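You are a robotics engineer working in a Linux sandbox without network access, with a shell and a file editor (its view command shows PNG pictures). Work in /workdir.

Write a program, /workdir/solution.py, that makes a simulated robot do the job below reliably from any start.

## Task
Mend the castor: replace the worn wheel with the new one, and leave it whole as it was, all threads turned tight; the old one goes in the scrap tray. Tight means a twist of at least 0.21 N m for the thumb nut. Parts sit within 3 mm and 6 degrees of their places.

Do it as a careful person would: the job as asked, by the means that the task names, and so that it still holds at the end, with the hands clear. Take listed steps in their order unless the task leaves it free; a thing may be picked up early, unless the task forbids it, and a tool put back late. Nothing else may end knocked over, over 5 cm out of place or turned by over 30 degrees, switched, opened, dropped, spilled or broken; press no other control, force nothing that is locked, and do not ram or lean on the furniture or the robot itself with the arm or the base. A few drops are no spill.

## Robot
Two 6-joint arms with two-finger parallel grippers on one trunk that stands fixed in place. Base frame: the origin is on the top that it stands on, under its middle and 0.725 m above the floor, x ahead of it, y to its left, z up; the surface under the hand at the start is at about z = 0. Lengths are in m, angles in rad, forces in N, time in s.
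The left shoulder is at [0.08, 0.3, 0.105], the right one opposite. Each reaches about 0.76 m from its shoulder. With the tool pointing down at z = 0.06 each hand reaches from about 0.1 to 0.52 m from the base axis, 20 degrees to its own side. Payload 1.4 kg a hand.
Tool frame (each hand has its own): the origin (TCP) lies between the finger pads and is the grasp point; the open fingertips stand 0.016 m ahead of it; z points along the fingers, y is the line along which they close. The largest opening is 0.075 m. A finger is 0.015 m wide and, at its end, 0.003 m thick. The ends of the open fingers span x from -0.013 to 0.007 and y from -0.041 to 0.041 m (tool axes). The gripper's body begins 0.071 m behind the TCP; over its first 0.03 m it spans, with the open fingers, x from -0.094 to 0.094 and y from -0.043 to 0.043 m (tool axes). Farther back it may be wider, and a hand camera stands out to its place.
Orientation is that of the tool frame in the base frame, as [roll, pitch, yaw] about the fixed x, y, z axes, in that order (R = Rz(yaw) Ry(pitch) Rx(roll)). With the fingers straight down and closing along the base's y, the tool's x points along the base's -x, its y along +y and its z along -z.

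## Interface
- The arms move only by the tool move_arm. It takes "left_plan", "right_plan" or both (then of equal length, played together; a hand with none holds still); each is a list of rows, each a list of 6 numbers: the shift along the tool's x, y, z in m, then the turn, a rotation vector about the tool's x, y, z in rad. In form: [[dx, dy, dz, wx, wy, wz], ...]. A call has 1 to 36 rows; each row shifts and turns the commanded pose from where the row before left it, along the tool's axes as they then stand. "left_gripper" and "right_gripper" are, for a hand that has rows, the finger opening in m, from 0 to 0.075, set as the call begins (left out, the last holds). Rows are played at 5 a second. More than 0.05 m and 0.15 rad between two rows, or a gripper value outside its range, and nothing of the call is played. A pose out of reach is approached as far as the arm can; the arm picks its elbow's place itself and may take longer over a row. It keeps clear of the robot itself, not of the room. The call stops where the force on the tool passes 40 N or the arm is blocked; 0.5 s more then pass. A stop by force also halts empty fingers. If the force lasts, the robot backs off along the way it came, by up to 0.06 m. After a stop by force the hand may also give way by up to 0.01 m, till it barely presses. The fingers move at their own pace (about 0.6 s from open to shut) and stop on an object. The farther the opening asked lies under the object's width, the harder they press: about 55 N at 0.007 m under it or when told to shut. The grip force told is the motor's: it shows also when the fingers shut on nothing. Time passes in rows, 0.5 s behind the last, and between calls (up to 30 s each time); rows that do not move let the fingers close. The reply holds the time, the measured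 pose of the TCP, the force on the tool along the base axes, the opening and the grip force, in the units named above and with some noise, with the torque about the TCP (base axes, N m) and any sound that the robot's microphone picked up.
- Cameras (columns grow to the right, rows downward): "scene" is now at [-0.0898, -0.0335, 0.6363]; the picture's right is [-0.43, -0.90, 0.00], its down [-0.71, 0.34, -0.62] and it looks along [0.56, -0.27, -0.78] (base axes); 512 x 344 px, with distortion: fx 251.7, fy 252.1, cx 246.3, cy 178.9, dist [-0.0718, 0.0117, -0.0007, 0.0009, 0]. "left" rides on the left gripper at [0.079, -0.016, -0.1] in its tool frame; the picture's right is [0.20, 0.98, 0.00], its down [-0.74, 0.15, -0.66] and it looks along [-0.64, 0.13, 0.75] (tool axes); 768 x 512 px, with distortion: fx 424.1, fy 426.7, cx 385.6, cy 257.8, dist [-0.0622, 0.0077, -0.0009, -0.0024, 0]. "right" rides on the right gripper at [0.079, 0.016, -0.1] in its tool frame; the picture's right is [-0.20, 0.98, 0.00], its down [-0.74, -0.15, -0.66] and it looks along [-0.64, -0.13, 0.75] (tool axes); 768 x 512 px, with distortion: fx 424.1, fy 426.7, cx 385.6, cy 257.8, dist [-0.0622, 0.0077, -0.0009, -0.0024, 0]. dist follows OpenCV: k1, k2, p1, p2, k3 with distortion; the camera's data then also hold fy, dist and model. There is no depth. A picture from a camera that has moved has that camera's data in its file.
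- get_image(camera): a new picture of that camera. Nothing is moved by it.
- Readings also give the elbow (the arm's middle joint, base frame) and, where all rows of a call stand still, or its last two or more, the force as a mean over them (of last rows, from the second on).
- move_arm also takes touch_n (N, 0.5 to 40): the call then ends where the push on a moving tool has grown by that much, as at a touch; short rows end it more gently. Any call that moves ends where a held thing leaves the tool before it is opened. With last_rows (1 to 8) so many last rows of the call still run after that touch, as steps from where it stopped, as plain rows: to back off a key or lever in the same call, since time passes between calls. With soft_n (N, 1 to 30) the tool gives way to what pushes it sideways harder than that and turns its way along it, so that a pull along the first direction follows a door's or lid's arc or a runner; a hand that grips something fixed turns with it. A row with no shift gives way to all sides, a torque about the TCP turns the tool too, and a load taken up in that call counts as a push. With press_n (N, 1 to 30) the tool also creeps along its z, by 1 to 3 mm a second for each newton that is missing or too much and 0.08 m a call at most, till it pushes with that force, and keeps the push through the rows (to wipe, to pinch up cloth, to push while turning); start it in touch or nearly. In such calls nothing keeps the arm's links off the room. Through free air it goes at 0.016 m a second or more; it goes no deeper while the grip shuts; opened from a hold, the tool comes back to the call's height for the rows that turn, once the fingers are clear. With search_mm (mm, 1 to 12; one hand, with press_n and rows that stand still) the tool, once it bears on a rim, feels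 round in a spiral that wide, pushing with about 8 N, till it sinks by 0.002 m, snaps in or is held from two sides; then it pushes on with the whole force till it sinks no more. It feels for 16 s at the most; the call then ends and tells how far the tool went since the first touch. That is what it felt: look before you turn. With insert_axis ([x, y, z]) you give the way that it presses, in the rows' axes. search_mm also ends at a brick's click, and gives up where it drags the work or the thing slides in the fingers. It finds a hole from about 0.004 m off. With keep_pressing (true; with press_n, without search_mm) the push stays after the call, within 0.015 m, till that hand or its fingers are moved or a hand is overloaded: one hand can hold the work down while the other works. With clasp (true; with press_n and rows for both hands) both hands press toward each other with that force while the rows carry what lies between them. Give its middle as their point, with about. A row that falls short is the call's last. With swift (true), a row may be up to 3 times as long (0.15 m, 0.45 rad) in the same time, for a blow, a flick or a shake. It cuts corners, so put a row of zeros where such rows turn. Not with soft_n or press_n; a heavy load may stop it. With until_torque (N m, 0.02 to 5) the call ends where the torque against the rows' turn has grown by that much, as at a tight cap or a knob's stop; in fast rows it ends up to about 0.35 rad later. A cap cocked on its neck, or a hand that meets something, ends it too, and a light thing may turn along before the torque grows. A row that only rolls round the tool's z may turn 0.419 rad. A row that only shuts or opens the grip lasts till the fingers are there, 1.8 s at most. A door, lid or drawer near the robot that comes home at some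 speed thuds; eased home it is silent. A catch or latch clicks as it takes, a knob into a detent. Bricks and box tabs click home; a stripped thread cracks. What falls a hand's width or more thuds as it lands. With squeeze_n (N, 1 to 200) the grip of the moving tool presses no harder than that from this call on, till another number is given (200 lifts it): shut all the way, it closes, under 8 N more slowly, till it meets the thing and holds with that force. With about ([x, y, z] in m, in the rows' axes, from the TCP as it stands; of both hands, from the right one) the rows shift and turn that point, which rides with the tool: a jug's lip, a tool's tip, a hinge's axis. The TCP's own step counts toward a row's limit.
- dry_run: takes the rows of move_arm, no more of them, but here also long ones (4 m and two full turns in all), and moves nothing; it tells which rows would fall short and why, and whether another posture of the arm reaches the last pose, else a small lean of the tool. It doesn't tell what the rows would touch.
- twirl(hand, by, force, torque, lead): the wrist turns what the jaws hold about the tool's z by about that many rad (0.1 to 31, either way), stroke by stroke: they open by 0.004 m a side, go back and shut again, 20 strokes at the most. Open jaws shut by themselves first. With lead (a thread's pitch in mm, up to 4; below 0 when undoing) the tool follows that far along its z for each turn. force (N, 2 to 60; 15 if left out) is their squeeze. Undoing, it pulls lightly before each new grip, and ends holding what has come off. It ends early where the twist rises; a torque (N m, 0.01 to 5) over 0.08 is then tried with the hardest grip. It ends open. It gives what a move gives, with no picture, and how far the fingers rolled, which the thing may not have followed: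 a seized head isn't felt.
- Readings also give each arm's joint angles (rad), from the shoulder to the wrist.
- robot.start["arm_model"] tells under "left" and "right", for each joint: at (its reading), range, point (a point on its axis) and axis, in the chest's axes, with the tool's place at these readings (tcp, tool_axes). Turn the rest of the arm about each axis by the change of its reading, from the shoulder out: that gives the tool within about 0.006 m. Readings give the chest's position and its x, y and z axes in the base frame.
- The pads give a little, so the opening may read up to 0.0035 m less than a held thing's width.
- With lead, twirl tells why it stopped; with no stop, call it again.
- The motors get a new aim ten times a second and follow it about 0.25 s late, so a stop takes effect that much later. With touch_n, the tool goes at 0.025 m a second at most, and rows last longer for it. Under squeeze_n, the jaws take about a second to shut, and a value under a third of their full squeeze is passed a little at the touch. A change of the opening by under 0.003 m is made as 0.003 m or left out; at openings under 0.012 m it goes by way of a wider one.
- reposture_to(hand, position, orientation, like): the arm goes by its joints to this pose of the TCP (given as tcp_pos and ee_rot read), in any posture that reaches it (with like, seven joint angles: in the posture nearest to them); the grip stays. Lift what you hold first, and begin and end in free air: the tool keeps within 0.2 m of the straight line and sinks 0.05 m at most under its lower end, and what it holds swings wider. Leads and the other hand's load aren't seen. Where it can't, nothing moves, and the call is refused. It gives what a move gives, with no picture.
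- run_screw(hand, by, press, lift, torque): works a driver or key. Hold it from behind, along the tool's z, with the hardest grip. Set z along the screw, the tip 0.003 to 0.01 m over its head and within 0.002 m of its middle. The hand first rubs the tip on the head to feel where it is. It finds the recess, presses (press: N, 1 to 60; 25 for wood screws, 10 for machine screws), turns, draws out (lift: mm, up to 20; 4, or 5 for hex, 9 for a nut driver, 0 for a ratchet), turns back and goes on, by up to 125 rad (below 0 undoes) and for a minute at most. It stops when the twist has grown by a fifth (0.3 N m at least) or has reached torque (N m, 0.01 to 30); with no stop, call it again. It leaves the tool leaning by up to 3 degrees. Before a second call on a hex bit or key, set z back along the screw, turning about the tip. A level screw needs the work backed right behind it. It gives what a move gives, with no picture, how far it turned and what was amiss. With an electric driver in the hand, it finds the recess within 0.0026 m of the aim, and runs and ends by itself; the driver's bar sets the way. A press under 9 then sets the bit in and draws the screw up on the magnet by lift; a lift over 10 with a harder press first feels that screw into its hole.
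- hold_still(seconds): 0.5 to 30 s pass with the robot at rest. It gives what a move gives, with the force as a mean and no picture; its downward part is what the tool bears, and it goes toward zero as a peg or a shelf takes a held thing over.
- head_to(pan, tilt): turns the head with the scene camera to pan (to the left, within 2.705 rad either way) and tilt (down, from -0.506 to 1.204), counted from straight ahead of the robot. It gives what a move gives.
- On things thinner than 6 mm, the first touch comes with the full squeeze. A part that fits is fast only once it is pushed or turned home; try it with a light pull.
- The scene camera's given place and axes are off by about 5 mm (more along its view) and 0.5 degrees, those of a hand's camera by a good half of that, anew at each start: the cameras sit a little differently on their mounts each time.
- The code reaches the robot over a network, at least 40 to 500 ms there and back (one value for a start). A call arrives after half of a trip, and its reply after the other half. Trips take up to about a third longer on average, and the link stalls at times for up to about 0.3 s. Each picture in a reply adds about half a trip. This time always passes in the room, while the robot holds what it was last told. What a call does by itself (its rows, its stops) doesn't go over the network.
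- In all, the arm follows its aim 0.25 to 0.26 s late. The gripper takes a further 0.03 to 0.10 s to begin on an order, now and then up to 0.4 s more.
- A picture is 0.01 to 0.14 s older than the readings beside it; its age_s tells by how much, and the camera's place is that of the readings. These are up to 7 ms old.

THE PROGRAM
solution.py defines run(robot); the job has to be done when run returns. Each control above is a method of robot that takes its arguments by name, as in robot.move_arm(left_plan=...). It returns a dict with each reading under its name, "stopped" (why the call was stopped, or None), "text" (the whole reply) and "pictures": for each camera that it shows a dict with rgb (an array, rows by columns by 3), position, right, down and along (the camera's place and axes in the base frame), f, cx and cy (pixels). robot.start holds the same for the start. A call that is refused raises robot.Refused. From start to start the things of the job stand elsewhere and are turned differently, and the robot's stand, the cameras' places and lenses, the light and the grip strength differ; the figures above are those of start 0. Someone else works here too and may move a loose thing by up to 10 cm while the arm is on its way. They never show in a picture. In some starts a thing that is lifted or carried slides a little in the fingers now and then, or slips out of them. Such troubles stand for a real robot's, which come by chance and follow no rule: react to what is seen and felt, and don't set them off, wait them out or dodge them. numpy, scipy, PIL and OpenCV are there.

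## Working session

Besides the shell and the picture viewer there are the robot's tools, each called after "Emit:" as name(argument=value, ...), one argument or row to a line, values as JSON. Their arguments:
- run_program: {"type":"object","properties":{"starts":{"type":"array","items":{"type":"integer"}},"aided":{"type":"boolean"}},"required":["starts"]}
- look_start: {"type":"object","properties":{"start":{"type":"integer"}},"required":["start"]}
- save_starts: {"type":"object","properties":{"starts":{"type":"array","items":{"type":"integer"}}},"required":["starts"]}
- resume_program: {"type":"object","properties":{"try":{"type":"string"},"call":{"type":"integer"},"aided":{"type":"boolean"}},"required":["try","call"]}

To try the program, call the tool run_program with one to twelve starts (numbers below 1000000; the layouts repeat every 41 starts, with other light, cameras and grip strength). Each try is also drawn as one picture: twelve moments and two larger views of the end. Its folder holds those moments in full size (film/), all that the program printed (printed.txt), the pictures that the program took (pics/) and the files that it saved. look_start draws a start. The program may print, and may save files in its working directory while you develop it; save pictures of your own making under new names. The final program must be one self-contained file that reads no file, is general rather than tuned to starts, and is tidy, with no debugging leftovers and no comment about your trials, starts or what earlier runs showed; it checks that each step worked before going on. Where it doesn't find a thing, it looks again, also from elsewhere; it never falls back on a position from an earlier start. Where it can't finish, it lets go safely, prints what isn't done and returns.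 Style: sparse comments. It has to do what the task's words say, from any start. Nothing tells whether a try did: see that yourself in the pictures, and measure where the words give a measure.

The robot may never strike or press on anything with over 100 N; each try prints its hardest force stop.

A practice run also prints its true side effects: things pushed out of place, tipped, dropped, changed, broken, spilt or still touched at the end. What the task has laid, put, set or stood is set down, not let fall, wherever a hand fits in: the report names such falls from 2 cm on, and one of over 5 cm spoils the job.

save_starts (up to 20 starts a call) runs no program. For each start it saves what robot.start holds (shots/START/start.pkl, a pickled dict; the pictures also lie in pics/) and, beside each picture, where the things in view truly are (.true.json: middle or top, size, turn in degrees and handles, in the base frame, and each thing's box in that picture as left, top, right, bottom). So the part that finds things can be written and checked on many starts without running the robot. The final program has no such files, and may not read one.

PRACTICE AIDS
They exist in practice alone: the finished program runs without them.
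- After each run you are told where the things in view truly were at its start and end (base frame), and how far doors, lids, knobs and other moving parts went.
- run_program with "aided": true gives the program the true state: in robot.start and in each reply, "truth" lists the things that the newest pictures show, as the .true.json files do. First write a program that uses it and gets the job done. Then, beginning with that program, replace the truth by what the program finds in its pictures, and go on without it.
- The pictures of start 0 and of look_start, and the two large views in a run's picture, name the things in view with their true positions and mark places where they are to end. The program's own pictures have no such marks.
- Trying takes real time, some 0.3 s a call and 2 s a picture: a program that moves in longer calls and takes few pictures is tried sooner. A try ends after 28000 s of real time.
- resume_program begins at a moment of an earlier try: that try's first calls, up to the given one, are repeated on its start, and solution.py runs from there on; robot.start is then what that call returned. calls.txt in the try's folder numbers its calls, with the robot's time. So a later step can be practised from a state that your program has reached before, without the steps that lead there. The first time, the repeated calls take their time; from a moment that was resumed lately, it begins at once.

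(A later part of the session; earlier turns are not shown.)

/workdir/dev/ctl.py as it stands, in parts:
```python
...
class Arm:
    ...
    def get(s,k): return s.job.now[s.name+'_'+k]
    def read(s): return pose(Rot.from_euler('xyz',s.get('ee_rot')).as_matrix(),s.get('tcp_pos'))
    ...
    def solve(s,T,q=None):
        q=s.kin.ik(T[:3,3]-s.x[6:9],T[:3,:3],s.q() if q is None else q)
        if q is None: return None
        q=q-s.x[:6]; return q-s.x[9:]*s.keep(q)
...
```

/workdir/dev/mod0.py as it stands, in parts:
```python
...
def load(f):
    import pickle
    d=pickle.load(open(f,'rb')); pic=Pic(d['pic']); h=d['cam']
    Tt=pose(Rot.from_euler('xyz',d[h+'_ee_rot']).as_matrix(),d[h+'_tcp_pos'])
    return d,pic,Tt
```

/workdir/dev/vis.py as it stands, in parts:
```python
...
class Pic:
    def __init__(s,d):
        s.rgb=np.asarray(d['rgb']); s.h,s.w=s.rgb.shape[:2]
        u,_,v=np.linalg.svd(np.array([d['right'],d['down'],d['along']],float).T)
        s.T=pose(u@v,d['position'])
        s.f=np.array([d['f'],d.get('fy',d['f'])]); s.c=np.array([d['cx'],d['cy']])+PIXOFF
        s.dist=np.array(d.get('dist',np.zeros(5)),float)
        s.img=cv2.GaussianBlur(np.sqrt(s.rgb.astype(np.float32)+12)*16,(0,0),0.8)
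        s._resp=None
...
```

View /workdir/pics/m.png

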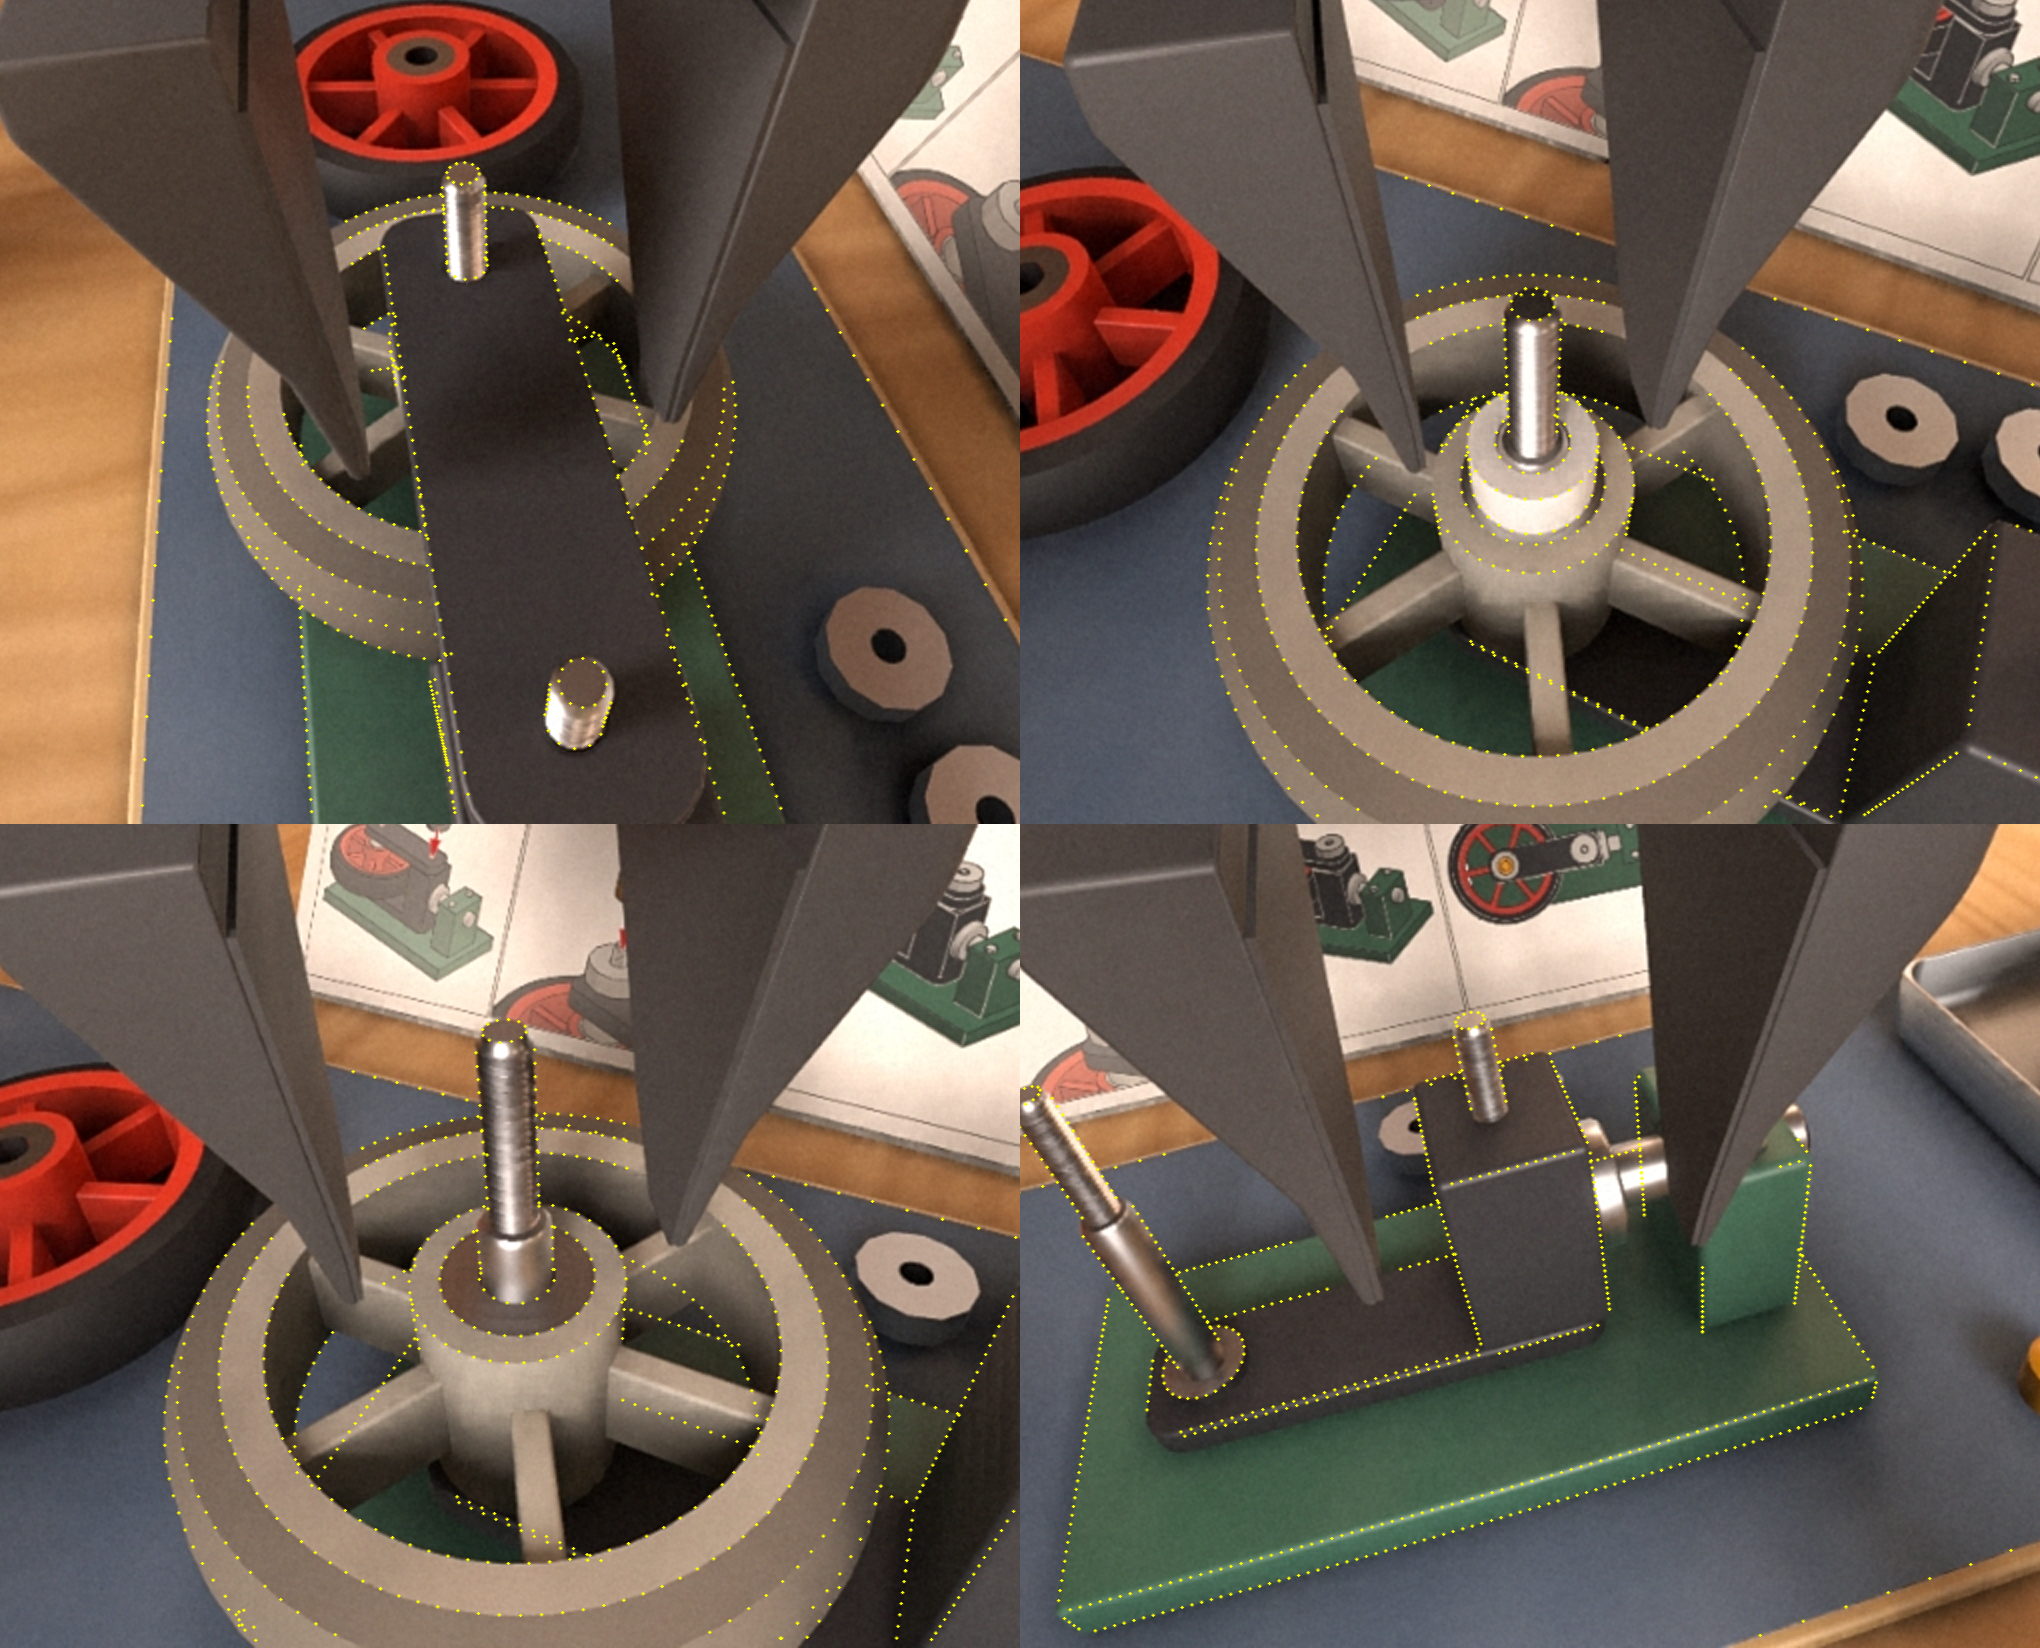

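```bash
mkdir -p /workdir/sol; cd /workdir; cat > sol/a.py <<'E'
"""Replace the wheel of a castor that lies in its holder, axle upright.

Edge models of the castor and its parts are fitted to the hand cameras' pictures. The fits tell where
the parts are and also correct the arms' joint readings. Models are drawn in mm, all else is in m.
"""
import cv2
import numpy as np
from scipy.spatial import ConvexHull
from scipy.spatial.transform import Rotation

X, Y, Z = np.eye(3)
DOWN = np.diag([-1.0, 1.0, -1.0])
STILL = [0.0] * 6
DEG = np.pi / 180


class Trouble(Exception):
    """A step that could not be made to work."""


# ---------------------------------------------------------------- geometry

def unit(v):
    v = np.asarray(v, float)
    return v / np.maximum(np.linalg.norm(v, axis=-1, keepdims=True), 1e-12)


def rot(v):
    return Rotation.from_rotvec(v).as_matrix()


def log(R):
    return Rotation.from_matrix(R).as_rotvec()


def pose(R=np.eye(3), p=(0, 0, 0)):
    T = np.eye(4)
    T[:3, :3], T[:3, 3] = R, p
    return T


def inv(T):
    return pose(T[:3, :3].T, -T[:3, :3].T @ T[:3, 3])


def apply(T, points):
    return np.asarray(points) @ T[:3, :3].T + T[:3, 3]


def moved(T, shift):
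    return pose(T[:3, :3], T[:3, 3] + shift)


def twist(x, centre):
    R = rot(x[3:])
    return pose(R, centre - R @ centre + x[:3])


def nearest_rotation(columns):
    u, _, v = np.linalg.svd(np.array(columns, float).T)
    return u @ v


def turn_between(a, b):
    axis = np.cross(a, b)
    return rot(unit(axis) * np.arctan2(np.linalg.norm(axis), np.dot(a, b)))


def bearing(v):
    return np.arctan2(v[1], v[0])


def wrap(angle, period=2 * np.pi):
    return (angle + period / 2) % period - period / 2


def tilt(T):
    return np.arccos(min(1.0, abs(T[2, 2])))


def apart(a, b):
    return np.linalg.norm((np.asarray(a) - b)[..., :2], axis=-1)


# ---------------------------------------------------------------- pictures and edge models

class Picture:
    def __init__(self, data):
        self.rgb = np.asarray(data['rgb'])
        self.size = np.array(self.rgb.shape[1::-1])
        self.pose = pose(nearest_rotation([data['right'], data['down'], data['along']]), data['position'])
        self.f = np.array([data['f'], data.get('fy', data['f'])])
        self.c = np.array([data['cx'], data['cy']])
        self.dist = np.array(data.get('dist', np.zeros(5)), float)
        self.image = cv2.GaussianBlur(np.sqrt(self.rgb.astype(np.float32) + 12) * 16, (0, 0), 0.8)
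        self.maps = None

    def project(self, points):
        x, y = np.clip(points[..., :2] / np.maximum(points[..., 2:], 1e-3), -1.7, 1.7).T
        k1, k2, p1, p2, k3 = self.dist
        r = x * x + y * y
        g = 1 + r * (k1 + r * (k2 + r * k3))
        bent = [x * g + 2 * p1 * x * y + p2 * (r + 2 * x * x), y * g + p1 * (r + 2 * y * y) + 2 * p2 * x * y]
        return np.array(bent).T * self.f + self.c

    def ray(self, uv):
        flat = ((np.asarray(uv, float) - self.c) / self.f).reshape(1, 1, 2)
        return unit([*cv2.undistortPoints(flat, np.eye(3), self.dist).ravel(), 1])

    def shows(self, points):
        uv = self.project(points)
        return (points[..., 2] > 0.02) & ((uv > 3) & (uv < self.size - 4)).all(-1)

    def sample(self, uv):
        uv = uv.astype(np.float32)
        return cv2.remap(self.image, uv[..., 0], uv[..., 1], cv2.INTER_LINEAR,
                         borderMode=cv2.BORDER_REPLICATE)

    def edge_maps(self):
        """How much each pixel looks like an edge, for twelve directions."""
        if self.maps is None:
            smooth = cv2.GaussianBlur(self.image, (0, 0), 0.8)
            gx, gy = cv2.Sobel(smooth, -1, 1, 0) / 8, cv2.Sobel(smooth, -1, 0, 1) / 8
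            xx, xy, yy = (a.sum(2) for a in (gx * gx, gx * gy, gy * gy))
            size = np.sqrt(xx + yy)
            maps = []
            for c, s in zip(np.cos(np.arange(12) * np.pi / 12), np.sin(np.arange(12) * np.pi / 12)):
                share = (c * c * xx + 2 * c * s * xy + s * s * yy) / (size * size + 1e-6)
                maps.append(cv2.GaussianBlur((share ** 6 - 0.226) * size / (size + 4), (0, 0), 1.6))
            self.maps = np.array(maps, np.float32)
        return self.maps


class Shape:
    """Samples along the edges of a rigid thing, and convex solids that hide what is behind it.

    A sample holds: place, tangent, the normals of its two faces, rounding, and for a pole its side."""

    def __init__(self, step=2.5):
        self.step, self.edges, self.solids = step, np.zeros((0, 14)), []

    def add(self, other, shift):
        edges = other.edges.copy()
        edges[:, :3] += shift
        self.edges = np.vstack([self.edges, edges])
        self.solids += [np.c_[s[:, :3], s[:, 3] + s[:, :3] @ shift] for s in other.solids]

    def edge(self, points, tangent, n1, n2, radius=0, side=0):
        one = np.ones((len(points), 1))
        columns = [points / 1e3, unit(tangent), unit(n1), unit(n2), radius / 1e3, side]
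        self.edges = np.vstack([self.edges, np.hstack([c * one for c in columns])])

    def line(self, a, b, n1=Z, n2=Z, radius=0, side=0, step=None):
        a, b = np.array(a, float), np.array(b, float)
        n = max(1, round(np.linalg.norm(b - a) / (step or self.step)))
        self.edge(a + np.outer((np.arange(n) + 0.5) / n, b - a), b - a, n1, n2, radius, side)

    def ring(self, r, z, n1=(0, 1), n2=(0, 1), at=(0, 0), radius=0, arc=(0, 2 * np.pi)):
        n = max(2, round((arc[1] - arc[0]) * max(r, 5) / self.step))
        a = arc[0] + (np.arange(n) + 0.5) / n * (arc[1] - arc[0])
        out = np.c_[np.cos(a), np.sin(a), 0 * a]
        self.edge(out * r + [*at, z], np.cross(Z, out), out * n1[0] + Z * n1[1], out * n2[0] + Z * n2[1],
                  radius)

    def solid(self, points):
        planes = np.unique(np.round(ConvexHull(np.array(points, float)).equations, 5), axis=0)
        self.solids.append(planes * [1, 1, 1, -1e-3])

    def block(self, low, high):
        self.solid([(x, y, z) for x in (low[0], high[0]) for y in (low[1], high[1])
                    for z in (low[2], high[2])])

    def sector(self, profile, angles=np.arange(12) * np.pi / 6, at=(0, 0)):
        self.solid([(at[0] + r * np.cos(a), at[1] + r * np.sin(a), z) for a in angles for r, z in profile])

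    def pole(self, r, z0, z1, at=(0, 0)):
        for side in (-1, 1):
            self.line([*at, z0], [*at, z1], X, X, r, side)
        self.sector([(r, z0), (r, z1)], at=at)

    def box(self, low, high, r):
        low, high, axes = np.array(low, float), np.array(high, float), np.eye(3)
        for a, b, c in ((0, 1, 2), (1, 2, 0), (2, 0, 1)):
            for sb, sc in ((-1, -1), (-1, 1), (1, -1), (1, 1)):
                start = np.where(axes[b] * sb + axes[c] * sc > 0, high - r, low + r)
                self.line(start, start + axes[a] * (high - low - 2 * r), axes[b] * sb, axes[c] * sc, r)
        self.block(low + 0.45 * r, high - 0.45 * r)

    def slab(self, x, y0, y1, z0, z1, corner):
        """A plate with rounded corners."""
        for z, n in ((z0, -1), (z1, 1)):
            for s, y in ((1, y1), (-1, y0)):
                self.line([s * x, y0 + corner, z], [s * x, y1 - corner, z], s * X, n * Z)
                self.line([corner - x, y, z], [x - corner, y, z], s * Y, n * Z)
        for k, at in enumerate([(x - corner, y1 - corner), (corner - x, y1 - corner),
                                (corner - x, y0 + corner), (x - corner, y0 + corner)]):
            self.ring(corner, z1, (1, 0), (0, 1), at, arc=(k * np.pi / 2, (k + 1) * np.pi / 2))
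        self.block([-x, y0 + 2, z0], [x, y1 - 2, z1])

    def seen(self, T):
        """Points and tangents in the camera's frame, and weights: 0 for edges that face away."""
        c, t, n1, n2, r, side = np.split(self.edges, [3, 6, 9, 12, 13], axis=1)
        eye = inv(T)[:3, 3] - c
        eye -= (eye * t).sum(1, keepdims=True) * t
        sine = np.clip(r / np.linalg.norm(eye, axis=1, keepdims=True), 0, 0.9)
        eye, middle = unit(eye), unit(n1 + n2)
        f1, f2 = ((eye * n).sum(1, keepdims=True) > 0 for n in (n1, n2))
        out = np.cross(t, eye)
        out *= np.where(side != 0, side, np.sign((out * middle).sum(1, keepdims=True)))
        crease = f1 & f2 & (side == 0)
        points = c + r * np.where(crease, middle, out * np.sqrt(1 - sine ** 2) + eye * sine)
        weight = (f1 | f2 | (side != 0)) * np.where(crease & (r > 0), 0.15, 1)
        return apply(T, points), t @ T[:3, :3].T, weight[:, 0]

    def hides(self, T, points, grow):
        eye = inv(T)[:3, 3]
        rays = apply(inv(T), points) - eye
        hidden = np.zeros(len(points), bool)
        for planes in self.solids:
            slope = rays @ planes[:, :3].T
            t = (planes[:, 3] + grow - planes[:, :3] @ eye) / np.where(slope == 0, 1e-12, slope)
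            hidden |= np.where(slope < 0, t, 0).max(1) < np.minimum(np.where(slope >= 0, t, 1).min(1), 1)
        return hidden


class Fit:
    def __init__(self, T, cov, hits=0.0, score=0.0):
        self.pose, self.cov, self.hits, self.score = T, cov, hits, score


def visible(pic, shape, T, screens):
    points, _, weight = shape.seen(T)
    index = np.flatnonzero((weight > 0) & pic.shows(points))
    for screen, place, grow in [(shape, T, -0.0004), *screens]:
        index = index[~screen.hides(place, points[index], grow)]
    return index


def outline(pic, points, tangents):
    """Pixels, normals and foreshortening of edge samples."""
    uv = pic.project(points)
    step = pic.project(points + 1e-4 * tangents) - uv
    length = np.linalg.norm(step, axis=1) * points[:, 2] / (1e-4 * pic.f[0])
    return uv, unit(step[:, ::-1] * [-1, 1]), np.minimum(length, 1)


def nearest_edges(pic, uv, normal, spread):
    """The likeliest edge pixel along each normal, and its strength from 0 to 1."""
    reach = np.ceil(2 * spread + 0.5)
    steps = np.arange(-reach - 1.5, reach + 1.51, 0.5)
    across = uv[:, None] + steps[:, None] * normal[:, None]
    along = (normal[:, ::-1] * [1, -1])[:, None]
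    profile = np.mean([pic.sample(across + k * along) for k in (-2.4, -1.2, 0, 1.2, 2.4)], axis=0)
    slope = np.linalg.norm(profile[:, 2:] - profile[:, :-2], axis=2)
    a, b, c = slope[:, :-2], slope[:, 1:-1], slope[:, 2:]
    offset = steps[2:-2] + np.clip(0.25 * (a - c) / np.minimum(a - 2 * b + c, -1e-6), -0.5, 0.5)
    strength = np.where((b >= a) & (b > c), b * b / (b * b + 16), 0)
    merit = strength * np.sqrt(b) * np.exp(-0.5 * (offset / (1.3 * spread)) ** 2)
    best = np.arange(len(uv)), merit.argmax(1)
    return uv + normal * offset[best][:, None], strength[best]


def refine(pic, shape, T, screens, centre, slack, prior=None, axes=None, widest=6):
    """Fit a pose to the edges. slack is the prior's spread along and about the axes, at the centre."""
    prior = T if prior is None else prior
    basis = np.kron(np.eye(2), prior[:3, :3] if axes is None else axes)
    stiffness = basis @ np.diag(1 / np.square(slack)) @ basis.T
    for stage, spread in enumerate(s for s in (6, 4, 2.5, 1.5, 1.2, 1) if s <= widest):
        if stage in (0, 2):
            index = visible(pic, shape, T, screens)
        if len(index) < 6:
            return Fit(T, np.linalg.inv(stiffness))
        points, tangents, weight = (a[index] for a in shape.seen(T))
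        uv, normal, length = outline(pic, points, tangents)
        weight = weight * length
        goal, strength = nearest_edges(pic, uv, normal, spread)
        for _ in range(3):
            c, uv = apply(T, centre), pic.project(points)
            g = np.stack([((pic.project(points + 1e-6 * e) - uv) * normal).sum(1) for e in (X, Y, Z)], 1)
            J = np.hstack([g, np.cross(points - c, g)]) / 1e-6
            miss = ((goal - uv) * normal).sum(1)
            w = weight * strength / (1 + (miss / (0.6 * spread)) ** 2) ** 2 / (0.8 * spread) ** 2
            pull = np.r_[apply(prior, centre) - c, log(prior[:3, :3] @ T[:3, :3].T)]
            H = J.T @ (J * w[:, None]) + stiffness
            change = twist(np.linalg.solve(H, J.T @ (w * miss) + stiffness @ pull), c)
            T, points = change @ T, apply(change, points)
    hits = (weight * strength * np.exp(-0.5 * (miss / 0.8) ** 2)).sum()
    return Fit(T, np.linalg.inv(H), hits, hits / weight.sum())


def slide(pic, shape, T, screens, centre, reach, turns=(0,), scales=(1,)):
    """Shift, turn and scale the outline in the picture. Gives (merit, pose) for the best matches."""
    index = visible(pic, shape, T, screens)
    if len(index) < 12:
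        return []
    points, tangents, weight = (a[index[::len(index) // 350 + 1]] for a in shape.seen(T))
    c, maps, found = apply(T, centre), pic.edge_maps(), []
    shifts = np.arange(-reach, reach + 1, 2)
    for turn in turns:
        for scale in scales:
            change = twist(np.r_[c * (1 / scale - 1), unit(c) * turn], c)
            uv, normal, length = outline(pic, apply(change, points), tangents @ change[:3, :3].T)
            bins = np.round(bearing(normal.T) * 12 / np.pi).astype(int) % 12
            merit = np.zeros((len(shifts),) * 2, np.float32)
            for k, (u, v), w in zip(bins, np.round(uv).astype(int) - reach, weight * length):
                i, j = max(0, (1 - v) // 2), max(0, (1 - u) // 2)
                patch = maps[k, v + 2 * i:max(0, v + 2 * reach + 1):2, u + 2 * j:max(0, u + 2 * reach + 1):2]
                merit[i:i + patch.shape[0], j:j + patch.shape[1]] += w * patch
            merit /= (weight * length).sum()
            peaks = (merit == cv2.dilate(merit, np.ones((5, 5)))) & (merit > 0.6 * merit.max())
            found += [(merit[i, j], shifts[[j, i]], change) for i, j in zip(*np.nonzero(peaks))]
    best = []
    for merit, shift, change in sorted(found, key=lambda f: -f[0])[:60]:
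        if len(best) < 3 and all(np.hypot(*(shift - b[1])) > 5 for b in best):
            swing = turn_between(unit(c), pic.ray(pic.project(c) + shift))
            best.append((merit, shift, pose(swing) @ change @ T))
    return [(merit, place) for merit, _, place in best]


E
cat > sol/b.py <<'E'
# ---------------------------------------------------------------- the things
# The castor's frame: origin on the table under the axle, z up, the holder toward -y.
# A part's frame: origin in the middle of its underside.

def fork_shape():
    s = Shape()
    s.box([-50, -164.8, 9], [50, 39.8, 23.7], 2.7)
    s.box([-23.6, -155.6, 18], [23.6, -128.2, 77.1], 2.5)
    s.box([-19.3, -106.1, 31], [19.3, -72, 94], 2.9)
    s.slab(16.3, -104, 16.1, 24.5, 32.8, 8)
    s.ring(11, 37.2, (1, 0), (0, 1))
    s.pole(6, 38, 92)
    for y, top in ((0, 127.5), (-88, 118.6)):
        s.pole(4, 94, top - 1, (0, y))
        s.ring(3, top, (1, 1), (0, 1), (0, y))
    for x in (-91, 130.5):
        s.line([x, -440, 9], [x, 440, 9], step=8)
    return s


def wheel_shape():
    s = Shape()
    s.ring(18, 44, (1, 0), (0, 1))
    s.pole(18, 30, 44)
    s.ring(12.95, 44)
    s.ring(6.3, 44)
    s.ring(43.85, 35, (-1, 0), (0, 1))
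    s.ring(51, 36)
    s.ring(58, 35, (0.15, 1), (1, 0.6))
    s.ring(61.4, 29.4, (1, 0.6), (1, 0), radius=0.3)
    s.ring(61.4, 14.6, (1, 0), (1, -0.6), radius=0.3)
    s.sector([(18, 0), (46, 15), (46, 29), (18, 30)])
    tyre = [(45.5, 9), (45.5, 35), (57.5, 34.5), (61, 29), (61, 15), (57.5, 9.5)]
    for k in range(16):
        s.sector(tyre, np.array([k, k + 1]) * np.pi / 8)
    return s


def bush_shape(r, bore, height):
    s = Shape(1.5)
    s.ring(r, height, (1, 0), (0, 1))
    s.ring(r, 0, (1, 0), (0, -1))
    s.ring(bore, height)
    s.pole(r, 0, height)
    return s


def cap_shape():
    s = Shape(1.5)
    s.ring(9.05, 0, (1, 0), (0, -1))
    s.ring(9.05, 11.7, (1, 0), (1, 1.5), radius=0.01)
    s.pole(9.05, 0, 11.7)
    s.sector([(9, 11), (5, 14.5)])
    return s


def plate_shape():
    s = Shape()
    s.slab(16.3, -60.3, 60.3, 0.3, 9.7, 8)
    for y in (-44, 44):
        s.ring(4.25, 10, at=(0, y))
    return s


def finger_outline(gap):
    s = Shape(1.8)
    for side in (-1, 1):
        corners = np.array([(-39.76, 0, -30), (-6.9, 0, 15.06), (5.77, 0, 15.31), (5.77, 2.81, 15.31),
                            (6.78, 7.03, -12.83), (7.26, 21.56, -48.82)])
        corners[:, 1] = side * (gap * 500 + corners[:, 1])
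        for a, b in zip(corners, corners[1:]):
            s.line(a + 0.7 * unit(b - a), b - 0.7 * unit(b - a), X, X)
    return s


def hand_shape(gap):
    s = Shape()
    sections = [(-7, 6, 2.9, 15.5), (-27.5, 7, 7.1, -13), (-54, 7.5, 22, -49), (-54, 7.5, 23, -75)]
    for side in (-1, 1):
        for pair in zip(sections, sections[1:]):
            s.solid([(x, side * (gap * 500 + y), z) for far, near, thick, z in pair
                     for x in (far, near) for y in (0, thick)])
    s.block([-60, -70, -90], [9, 70, -57])
    return s


E
cat > dev/t9.py <<'E'
import pickle,glob,sys,time
exec(open('/workdir/sol/a.py').read()+open('/workdir/sol/b.py').read())
np.set_printoptions(suppress=True,linewidth=200,precision=2)
SH=dict(wheel=(wheel_shape(),(0,0,.037)),spacer=(bush_shape(11,6.3,12),(0,0,.081)),plate=(plate_shape(),(0,-.044,.094)),nut0=(bush_shape(14.75,4,13.7),(0,0,.104)),nut1=(bush_shape(14.75,4,13.7),(0,-.088,.104)),cap=(cap_shape(),(0,0,.119)))
def world(parts):
    s=fork_shape()
    for k in parts: s.add(SH[k][0],np.array(SH[k][1]))
    return s
def draw(pic,items,screens=(),sc=1,box=None):
    im=cv2.resize(pic.rgb[:,:,::-1],None,fx=sc,fy=sc,interpolation=cv2.INTER_CUBIC)
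    for k,(sh,T) in enumerate(items):
        i=visible(pic,sh,T,[o for o in screens if o[0] is not sh]); P=sh.seen(T)[0][i]
        for u in (pic.project(P)+.5)*sc-.5: cv2.circle(im,tuple(np.round(u*8).astype(int)),8,[(0,255,255),(255,0,255),(255,255,0),(0,255,0)][k%4],-1,cv2.LINE_AA,3)
    if pic.size[0]>600: im=im[::-1,::-1]
    if box: im=im[box[1]*sc:box[3]*sc,box[0]*sc:box[2]*sc]
    return im.copy()
if __name__=='__main__':
  for f in sorted(glob.glob('runs/006_start0/p*.pkl'))[::2]+sorted(glob.glob('runs/008_start0/p*.pkl'))+['runs/011_start0/p%d.pkl'%k for k in(300,302,310,311,313,314,315,326,328)]:
    d=pickle.load(open(f,'rb')); pic=Picture(d['pic']); scr=[(hand_shape(d[d['cam']+'_finger_gap']),d['M'],.002)]
    W=world(d['parts']); t=time.time(); F=refine(pic,W,d['T'],scr,(0,-.04,.08),[.004]*3+[.015]*3)
    out='%s %s score %.2f hits %d d %s t %.2f'%(f[5:8],f[-7:-4],F.score,F.hits,(inv(F.pose)[:3,3]-inv(d['T'])[:3,3])*1e3,time.time()-t)
    top=[k for k in('cap','nut0','nut1','plate','spacer','wheel') if k in d['parts']][:2]
    for k in top:
        T0=F.pose@pose(p=SH[k][1]); f2=refine(pic,SH[k][0],T0,scr+[(world(d['parts']-{k}),F.pose,-.0005)],(0,0,.005),[.004]*3+[.05]*3,widest=4)
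        e=inv(T0)@f2.pose; out+=' | %s %.2f %d %s %s'%(k,f2.score,f2.hits,np.round(e[:3,3]*1e3,1),np.round(log(e[:3,:3])[:2]/DEG,1))
    print(out)
E
python3 dev/t9.py
```

```text
006 000 score 0.71 hits 684 d [ 0.16 -0.31 -0.44] t 0.12 | cap 0.96 44 [-0.1 -0.1  0.1] [ 0.  -0.3] | nut0 0.75 40 [ 0.1 -0.1 -0.4] [-0.5  0.4]
006 002 score 0.69 hits 489 d [ 0.17  0.09 -0.13] t 0.09 | cap 0.92 42 [-0.2 -0.1  0.4] [ 0.2 -0.2] | nut0 0.74 40 [ 0.6  0.3 -0.9] [ 0.1 -0.2]
006 004 score 0.70 hits 480 d [ 0.16  0.06 -0.15] t 0.08 | cap 0.92 42 [-0.2 -0.1  0.3] [-0.   0.1] | nut0 0.76 41 [ 0.2  0.1 -0.6] [0.1 0.4]
006 006 score 0.69 hits 480 d [ 0.15  0.11 -0.12] t 0.09 | cap 0.92 42 [-0.1 -0.1  0.3] [ 0.3 -0.2] | nut0 0.75 41 [ 0.7  0.4 -1. ] [ 0.4 -0.3]
006 008 score 0.67 hits 461 d [ 0.17  0.09 -0.11] t 0.09 | cap 0.91 42 [ 0.  -0.   0.2] [ 0.4 -1. ] | nut0 0.73 39 [ 0.8  0.3 -1. ] [ 0.2 -0.4]
006 010 score 0.66 hits 424 d [ 0.16 -0.   -0.1 ] t 0.08 | cap 0.85 15 [-0.7 -0.4  1.2] [ 0.5 -0.4] | nut0 0.73 28 [ 0.9  0.3 -1.6] [-0.2  0.3]
006 012 score 0.66 hits 460 d [ 0.13 -0.04 -0.21] t 0.08 | nut0 0.55 39 [-0.5 -0.2  0.4] [-0.6  0.9] | nut1 0.67 67 [ 0.5 -0.4 -0.8] [-0.4 -0.1]
006 014 score 0.54 hits 62 d [0.48 0.   0.57] t 0.04 | nut0 0.00 0 [0. 0. 0.] [0. 0.] | nut1 0.00 0 [0. 0. 0.] [0. 0.]
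006 016 score 0.67 hits 570 d [ 0.39 -0.55 -0.62] t 0.10 | nut0 0.60 62 [-0.2 -0.2  0.1] [ 0.  -0.2] | nut1 0.63 52 [-0.1 -0.1  0. ] [0.4 0.8]
006 018 score 0.67 hits 560 d [ 0.4  -0.57 -0.61] t 0.11 | nut0 0.59 61 [ 0.3  0.5 -0.7] [ 0.4 -0.6] | nut1 0.59 48 [ 0.2  0.  -0.4] [0.4 0.7]
006 020 score 0.66 hits 560 d [ 0.42 -0.64 -0.68] t 0.10 | nut0 0.58 59 [-0.4 -0.4  0.3] [0.1 0.1] | nut1 0.58 48 [ 0.3 -0.2 -0.5] [-0.4  0.5]
006 022 score 0.61 hits 390 d [ 0.47  0.21 -0.48] t 0.09 | nut0 0.72 22 [ 0.3 -1.1  0.2] [-1.1 -0.6] | plate 0.65 67 [ 1.  -1.   1.5] [-1.3  1.4]
008 200 score 0.68 hits 456 d [ 0.96  0.18 -0.48] t 0.09 | nut0 0.95 7 [0.2 1.8 2. ] [ 0.2 -0.2] | plate 0.63 74 [ 0.9 -0.8  0.1] [-0.6  0.1]
008 201 score 0.80 hits 130 d [ 0.21  0.31 -0.97] t 0.04 | nut0 0.00 0 [0. 0. 0.] [0. 0.] | plate 0.00 0 [0. 0. 0.] [0. 0.]
008 202 score 0.79 hits 143 d [ 0.26  0.19 -0.86] t 0.04 | nut0 0.00 0 [0. 0. 0.] [0. 0.] | plate 0.00 0 [0. 0. 0.] [0. 0.]
008 203 score 0.71 hits 501 d [ 0.04  0.1  -0.35] t 0.09 | nut0 0.64 46 [-0.  -0.7 -1.1] [-0.6  0.5] | plate 0.74 68 [0.4 1.2 0.6] [ 0.9 -1.4]
008 204 score 0.70 hits 553 d [ 0.37  0.29 -0.47] t 0.10 | nut0 0.57 54 [0.3 1.  1.1] [ 1.  -0.1] | plate 0.75 96 [1.2 3.2 3.6] [1.3 3.1]
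008 205 score 0.73 hits 488 d [ 0.08 -0.12 -0.26] t 0.08 | nut0 0.72 53 [ 0.1  0.2 -0.6] [0.6 0.6] | plate 0.74 107 [-2.   1.4  3.7] [0.5 2.3]
008 206 score 0.64 hits 365 d [ 0.19 -0.25 -0.16] t 0.08 | plate 0.67 108 [-1.9  1.6  3. ] [-0.1  1.8] | spacer 0.57 4 [-0.4  0.2 -0.1] [0. 0.]
008 207 score 0.68 hits 317 d [ 0.45  0.22 -0.3 ] t 0.07 | plate 0.69 63 [ 1.1 -1.3  1.7] [0.5 1.2] | spacer 0.00 0 [0. 0. 0.] [0. 0.]
008 208 score 0.67 hits 328 d [ 0.47  0.26 -0.27] t 0.07 | plate 0.67 64 [ 1.4 -0.5  2. ] [ 0.5 -4.1] | spacer 0.00 0 [0. 0. 0.] [0. 0.]
008 209 score 0.66 hits 322 d [ 0.56  0.14 -0.39] t 0.07 | plate 0.67 65 [1.4 0.1 2. ] [-0.1 -4.1] | spacer 0.00 0 [0. 0. 0.] [0. 0.]
008 210 score 0.70 hits 372 d [ 0.64  0.23 -0.38] t 0.06 | plate 0.78 77 [ 1.1 -0.9  2.3] [0.1 1.3] | spacer 0.00 0 [0. 0. 0.] [0. 0.]
008 211 score 0.79 hits 97 d [-0.2  -0.29 -2.05] t 0.03 | plate 0.00 0 [0. 0. 0.] [0. 0.] | spacer 0.00 0 [0. 0. 0.] [0. 0.]
008 212 score 0.79 hits 87 d [ 0.07 -0.43 -1.48] t 0.03 | plate 0.00 0 [0. 0. 0.] [0. 0.] | spacer 0.00 0 [0. 0. 0.] [0. 0.]
008 213 score 0.75 hits 493 d [ 0.11 -0.02 -0.24] t 0.08 | plate 0.81 102 [-2.6  0.4  4.3] [-0.2  2.1] | spacer 0.58 4 [-0.5 -0.  -0.2] [-0.  0.]
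008 214 score 0.73 hits 522 d [ 0.06 -0.34 -0.61] t 0.09 | plate 0.75 96 [-3.   0.5  4.3] [0.3 1.8] | spacer 0.00 0 [0. 0. 0.] [0. 0.]
008 215 score 0.76 hits 430 d [ 0.08 -0.1  -0.39] t 0.08 | plate 0.74 94 [-1.1 -1.5  2.5] [-1.5  3.5] | spacer 0.00 0 [0. 0. 0.] [0. 0.]
011 300 score 0.77 hits 405 d [ 0.06 -0.22 -0.49] t 0.07 | plate 0.72 75 [ 0.1 -0.4  0.5] [-0.5 -0.5] | spacer 0.00 0 [0. 0. 0.] [0. 0.]
011 302 score 0.74 hits 309 d [-0.01  0.04 -0.36] t 0.07 | plate 0.65 72 [ 0.2 -0.2  0.3] [-0.2 -0.9] | spacer 0.00 0 [0. 0. 0.] [0. 0.]
011 310 score 0.81 hits 615 d [ 0.07 -0.15 -0.3 ] t 0.09 | spacer 0.89 77 [-0.2 -0.   0.4] [-0.5  0.3] | wheel 0.85 330 [ 0. -0. -0.] [-0.1 -0. ]
011 311 score 0.81 hits 606 d [-0.03 -0.56 -0.75] t 0.10 | spacer 0.90 32 [-0.6 -0.4  1.1] [-0.2 -0.1] | wheel 0.85 378 [ 0.1  0.  -0.1] [ 0.  -0.1]
011 313 score 0.80 hits 520 d [ 0.03  0.02 -0.25] t 0.08 | spacer 0.90 75 [-0.2 -0.1  0.4] [-0.2  0.3] | wheel 0.80 314 [ 0. -0. -0.] [-0.  -0.1]
011 314 score 0.81 hits 524 d [ 0.06  0.07 -0.22] t 0.08 | spacer 0.89 76 [-0.2 -0.1  0.5] [-0.1  0. ] | wheel 0.81 323 [ 0. -0. -0.] [-0.  -0.1]
011 315 score 0.78 hits 479 d [ 0.   -0.05 -0.31] t 0.07 | spacer 0.88 74 [-0.2 -0.1  0.3] [-0.2  0.1] | wheel 0.80 294 [ 0. -0. -0.] [-0. -0.]
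011 326 score 0.80 hits 423 d [-0.08 -0.07 -0.39] t 0.07 | wheel 0.84 321 [ 0. -0. -0.] [-0. -0.]
011 328 score 0.76 hits 384 d [-0.13 -0.05 -0.41] t 0.07 | wheel 0.84 311 [ 0. -0. -0.] [-0. -0.]
```

```bash
cd /workdir; python3 - <<'E'
import pickle,cv2,numpy as np
ims=[]
for f,b in [('011_start0/p306',(250,120,550,512)),('011_start0/p307',(250,120,550,512)),('011_start0/p308',(250,120,550,512)),('008_start0/p213',(230,120,530,512)),('008_start0/p205',(230,120,530,512)),('011_start0/p309',(250,120,550,512))]:
    im=pickle.load(open('runs/%s.pkl'%f,'rb'))['pic']['rgb'][::-1,::-1,::-1][b[1]:b[3],b[0]:b[2]]
    im=(255*(im/255.)**.6).astype(np.uint8)
    ims.append(cv2.resize(im,None,fx=2,fy=2,interpolation=cv2.INTER_CUBIC))
cv2.imwrite('pics/m.png',np.vstack([np.hstack(ims[:3]),np.hstack(ims[3:])]))
E
```

```text
(no output)
```

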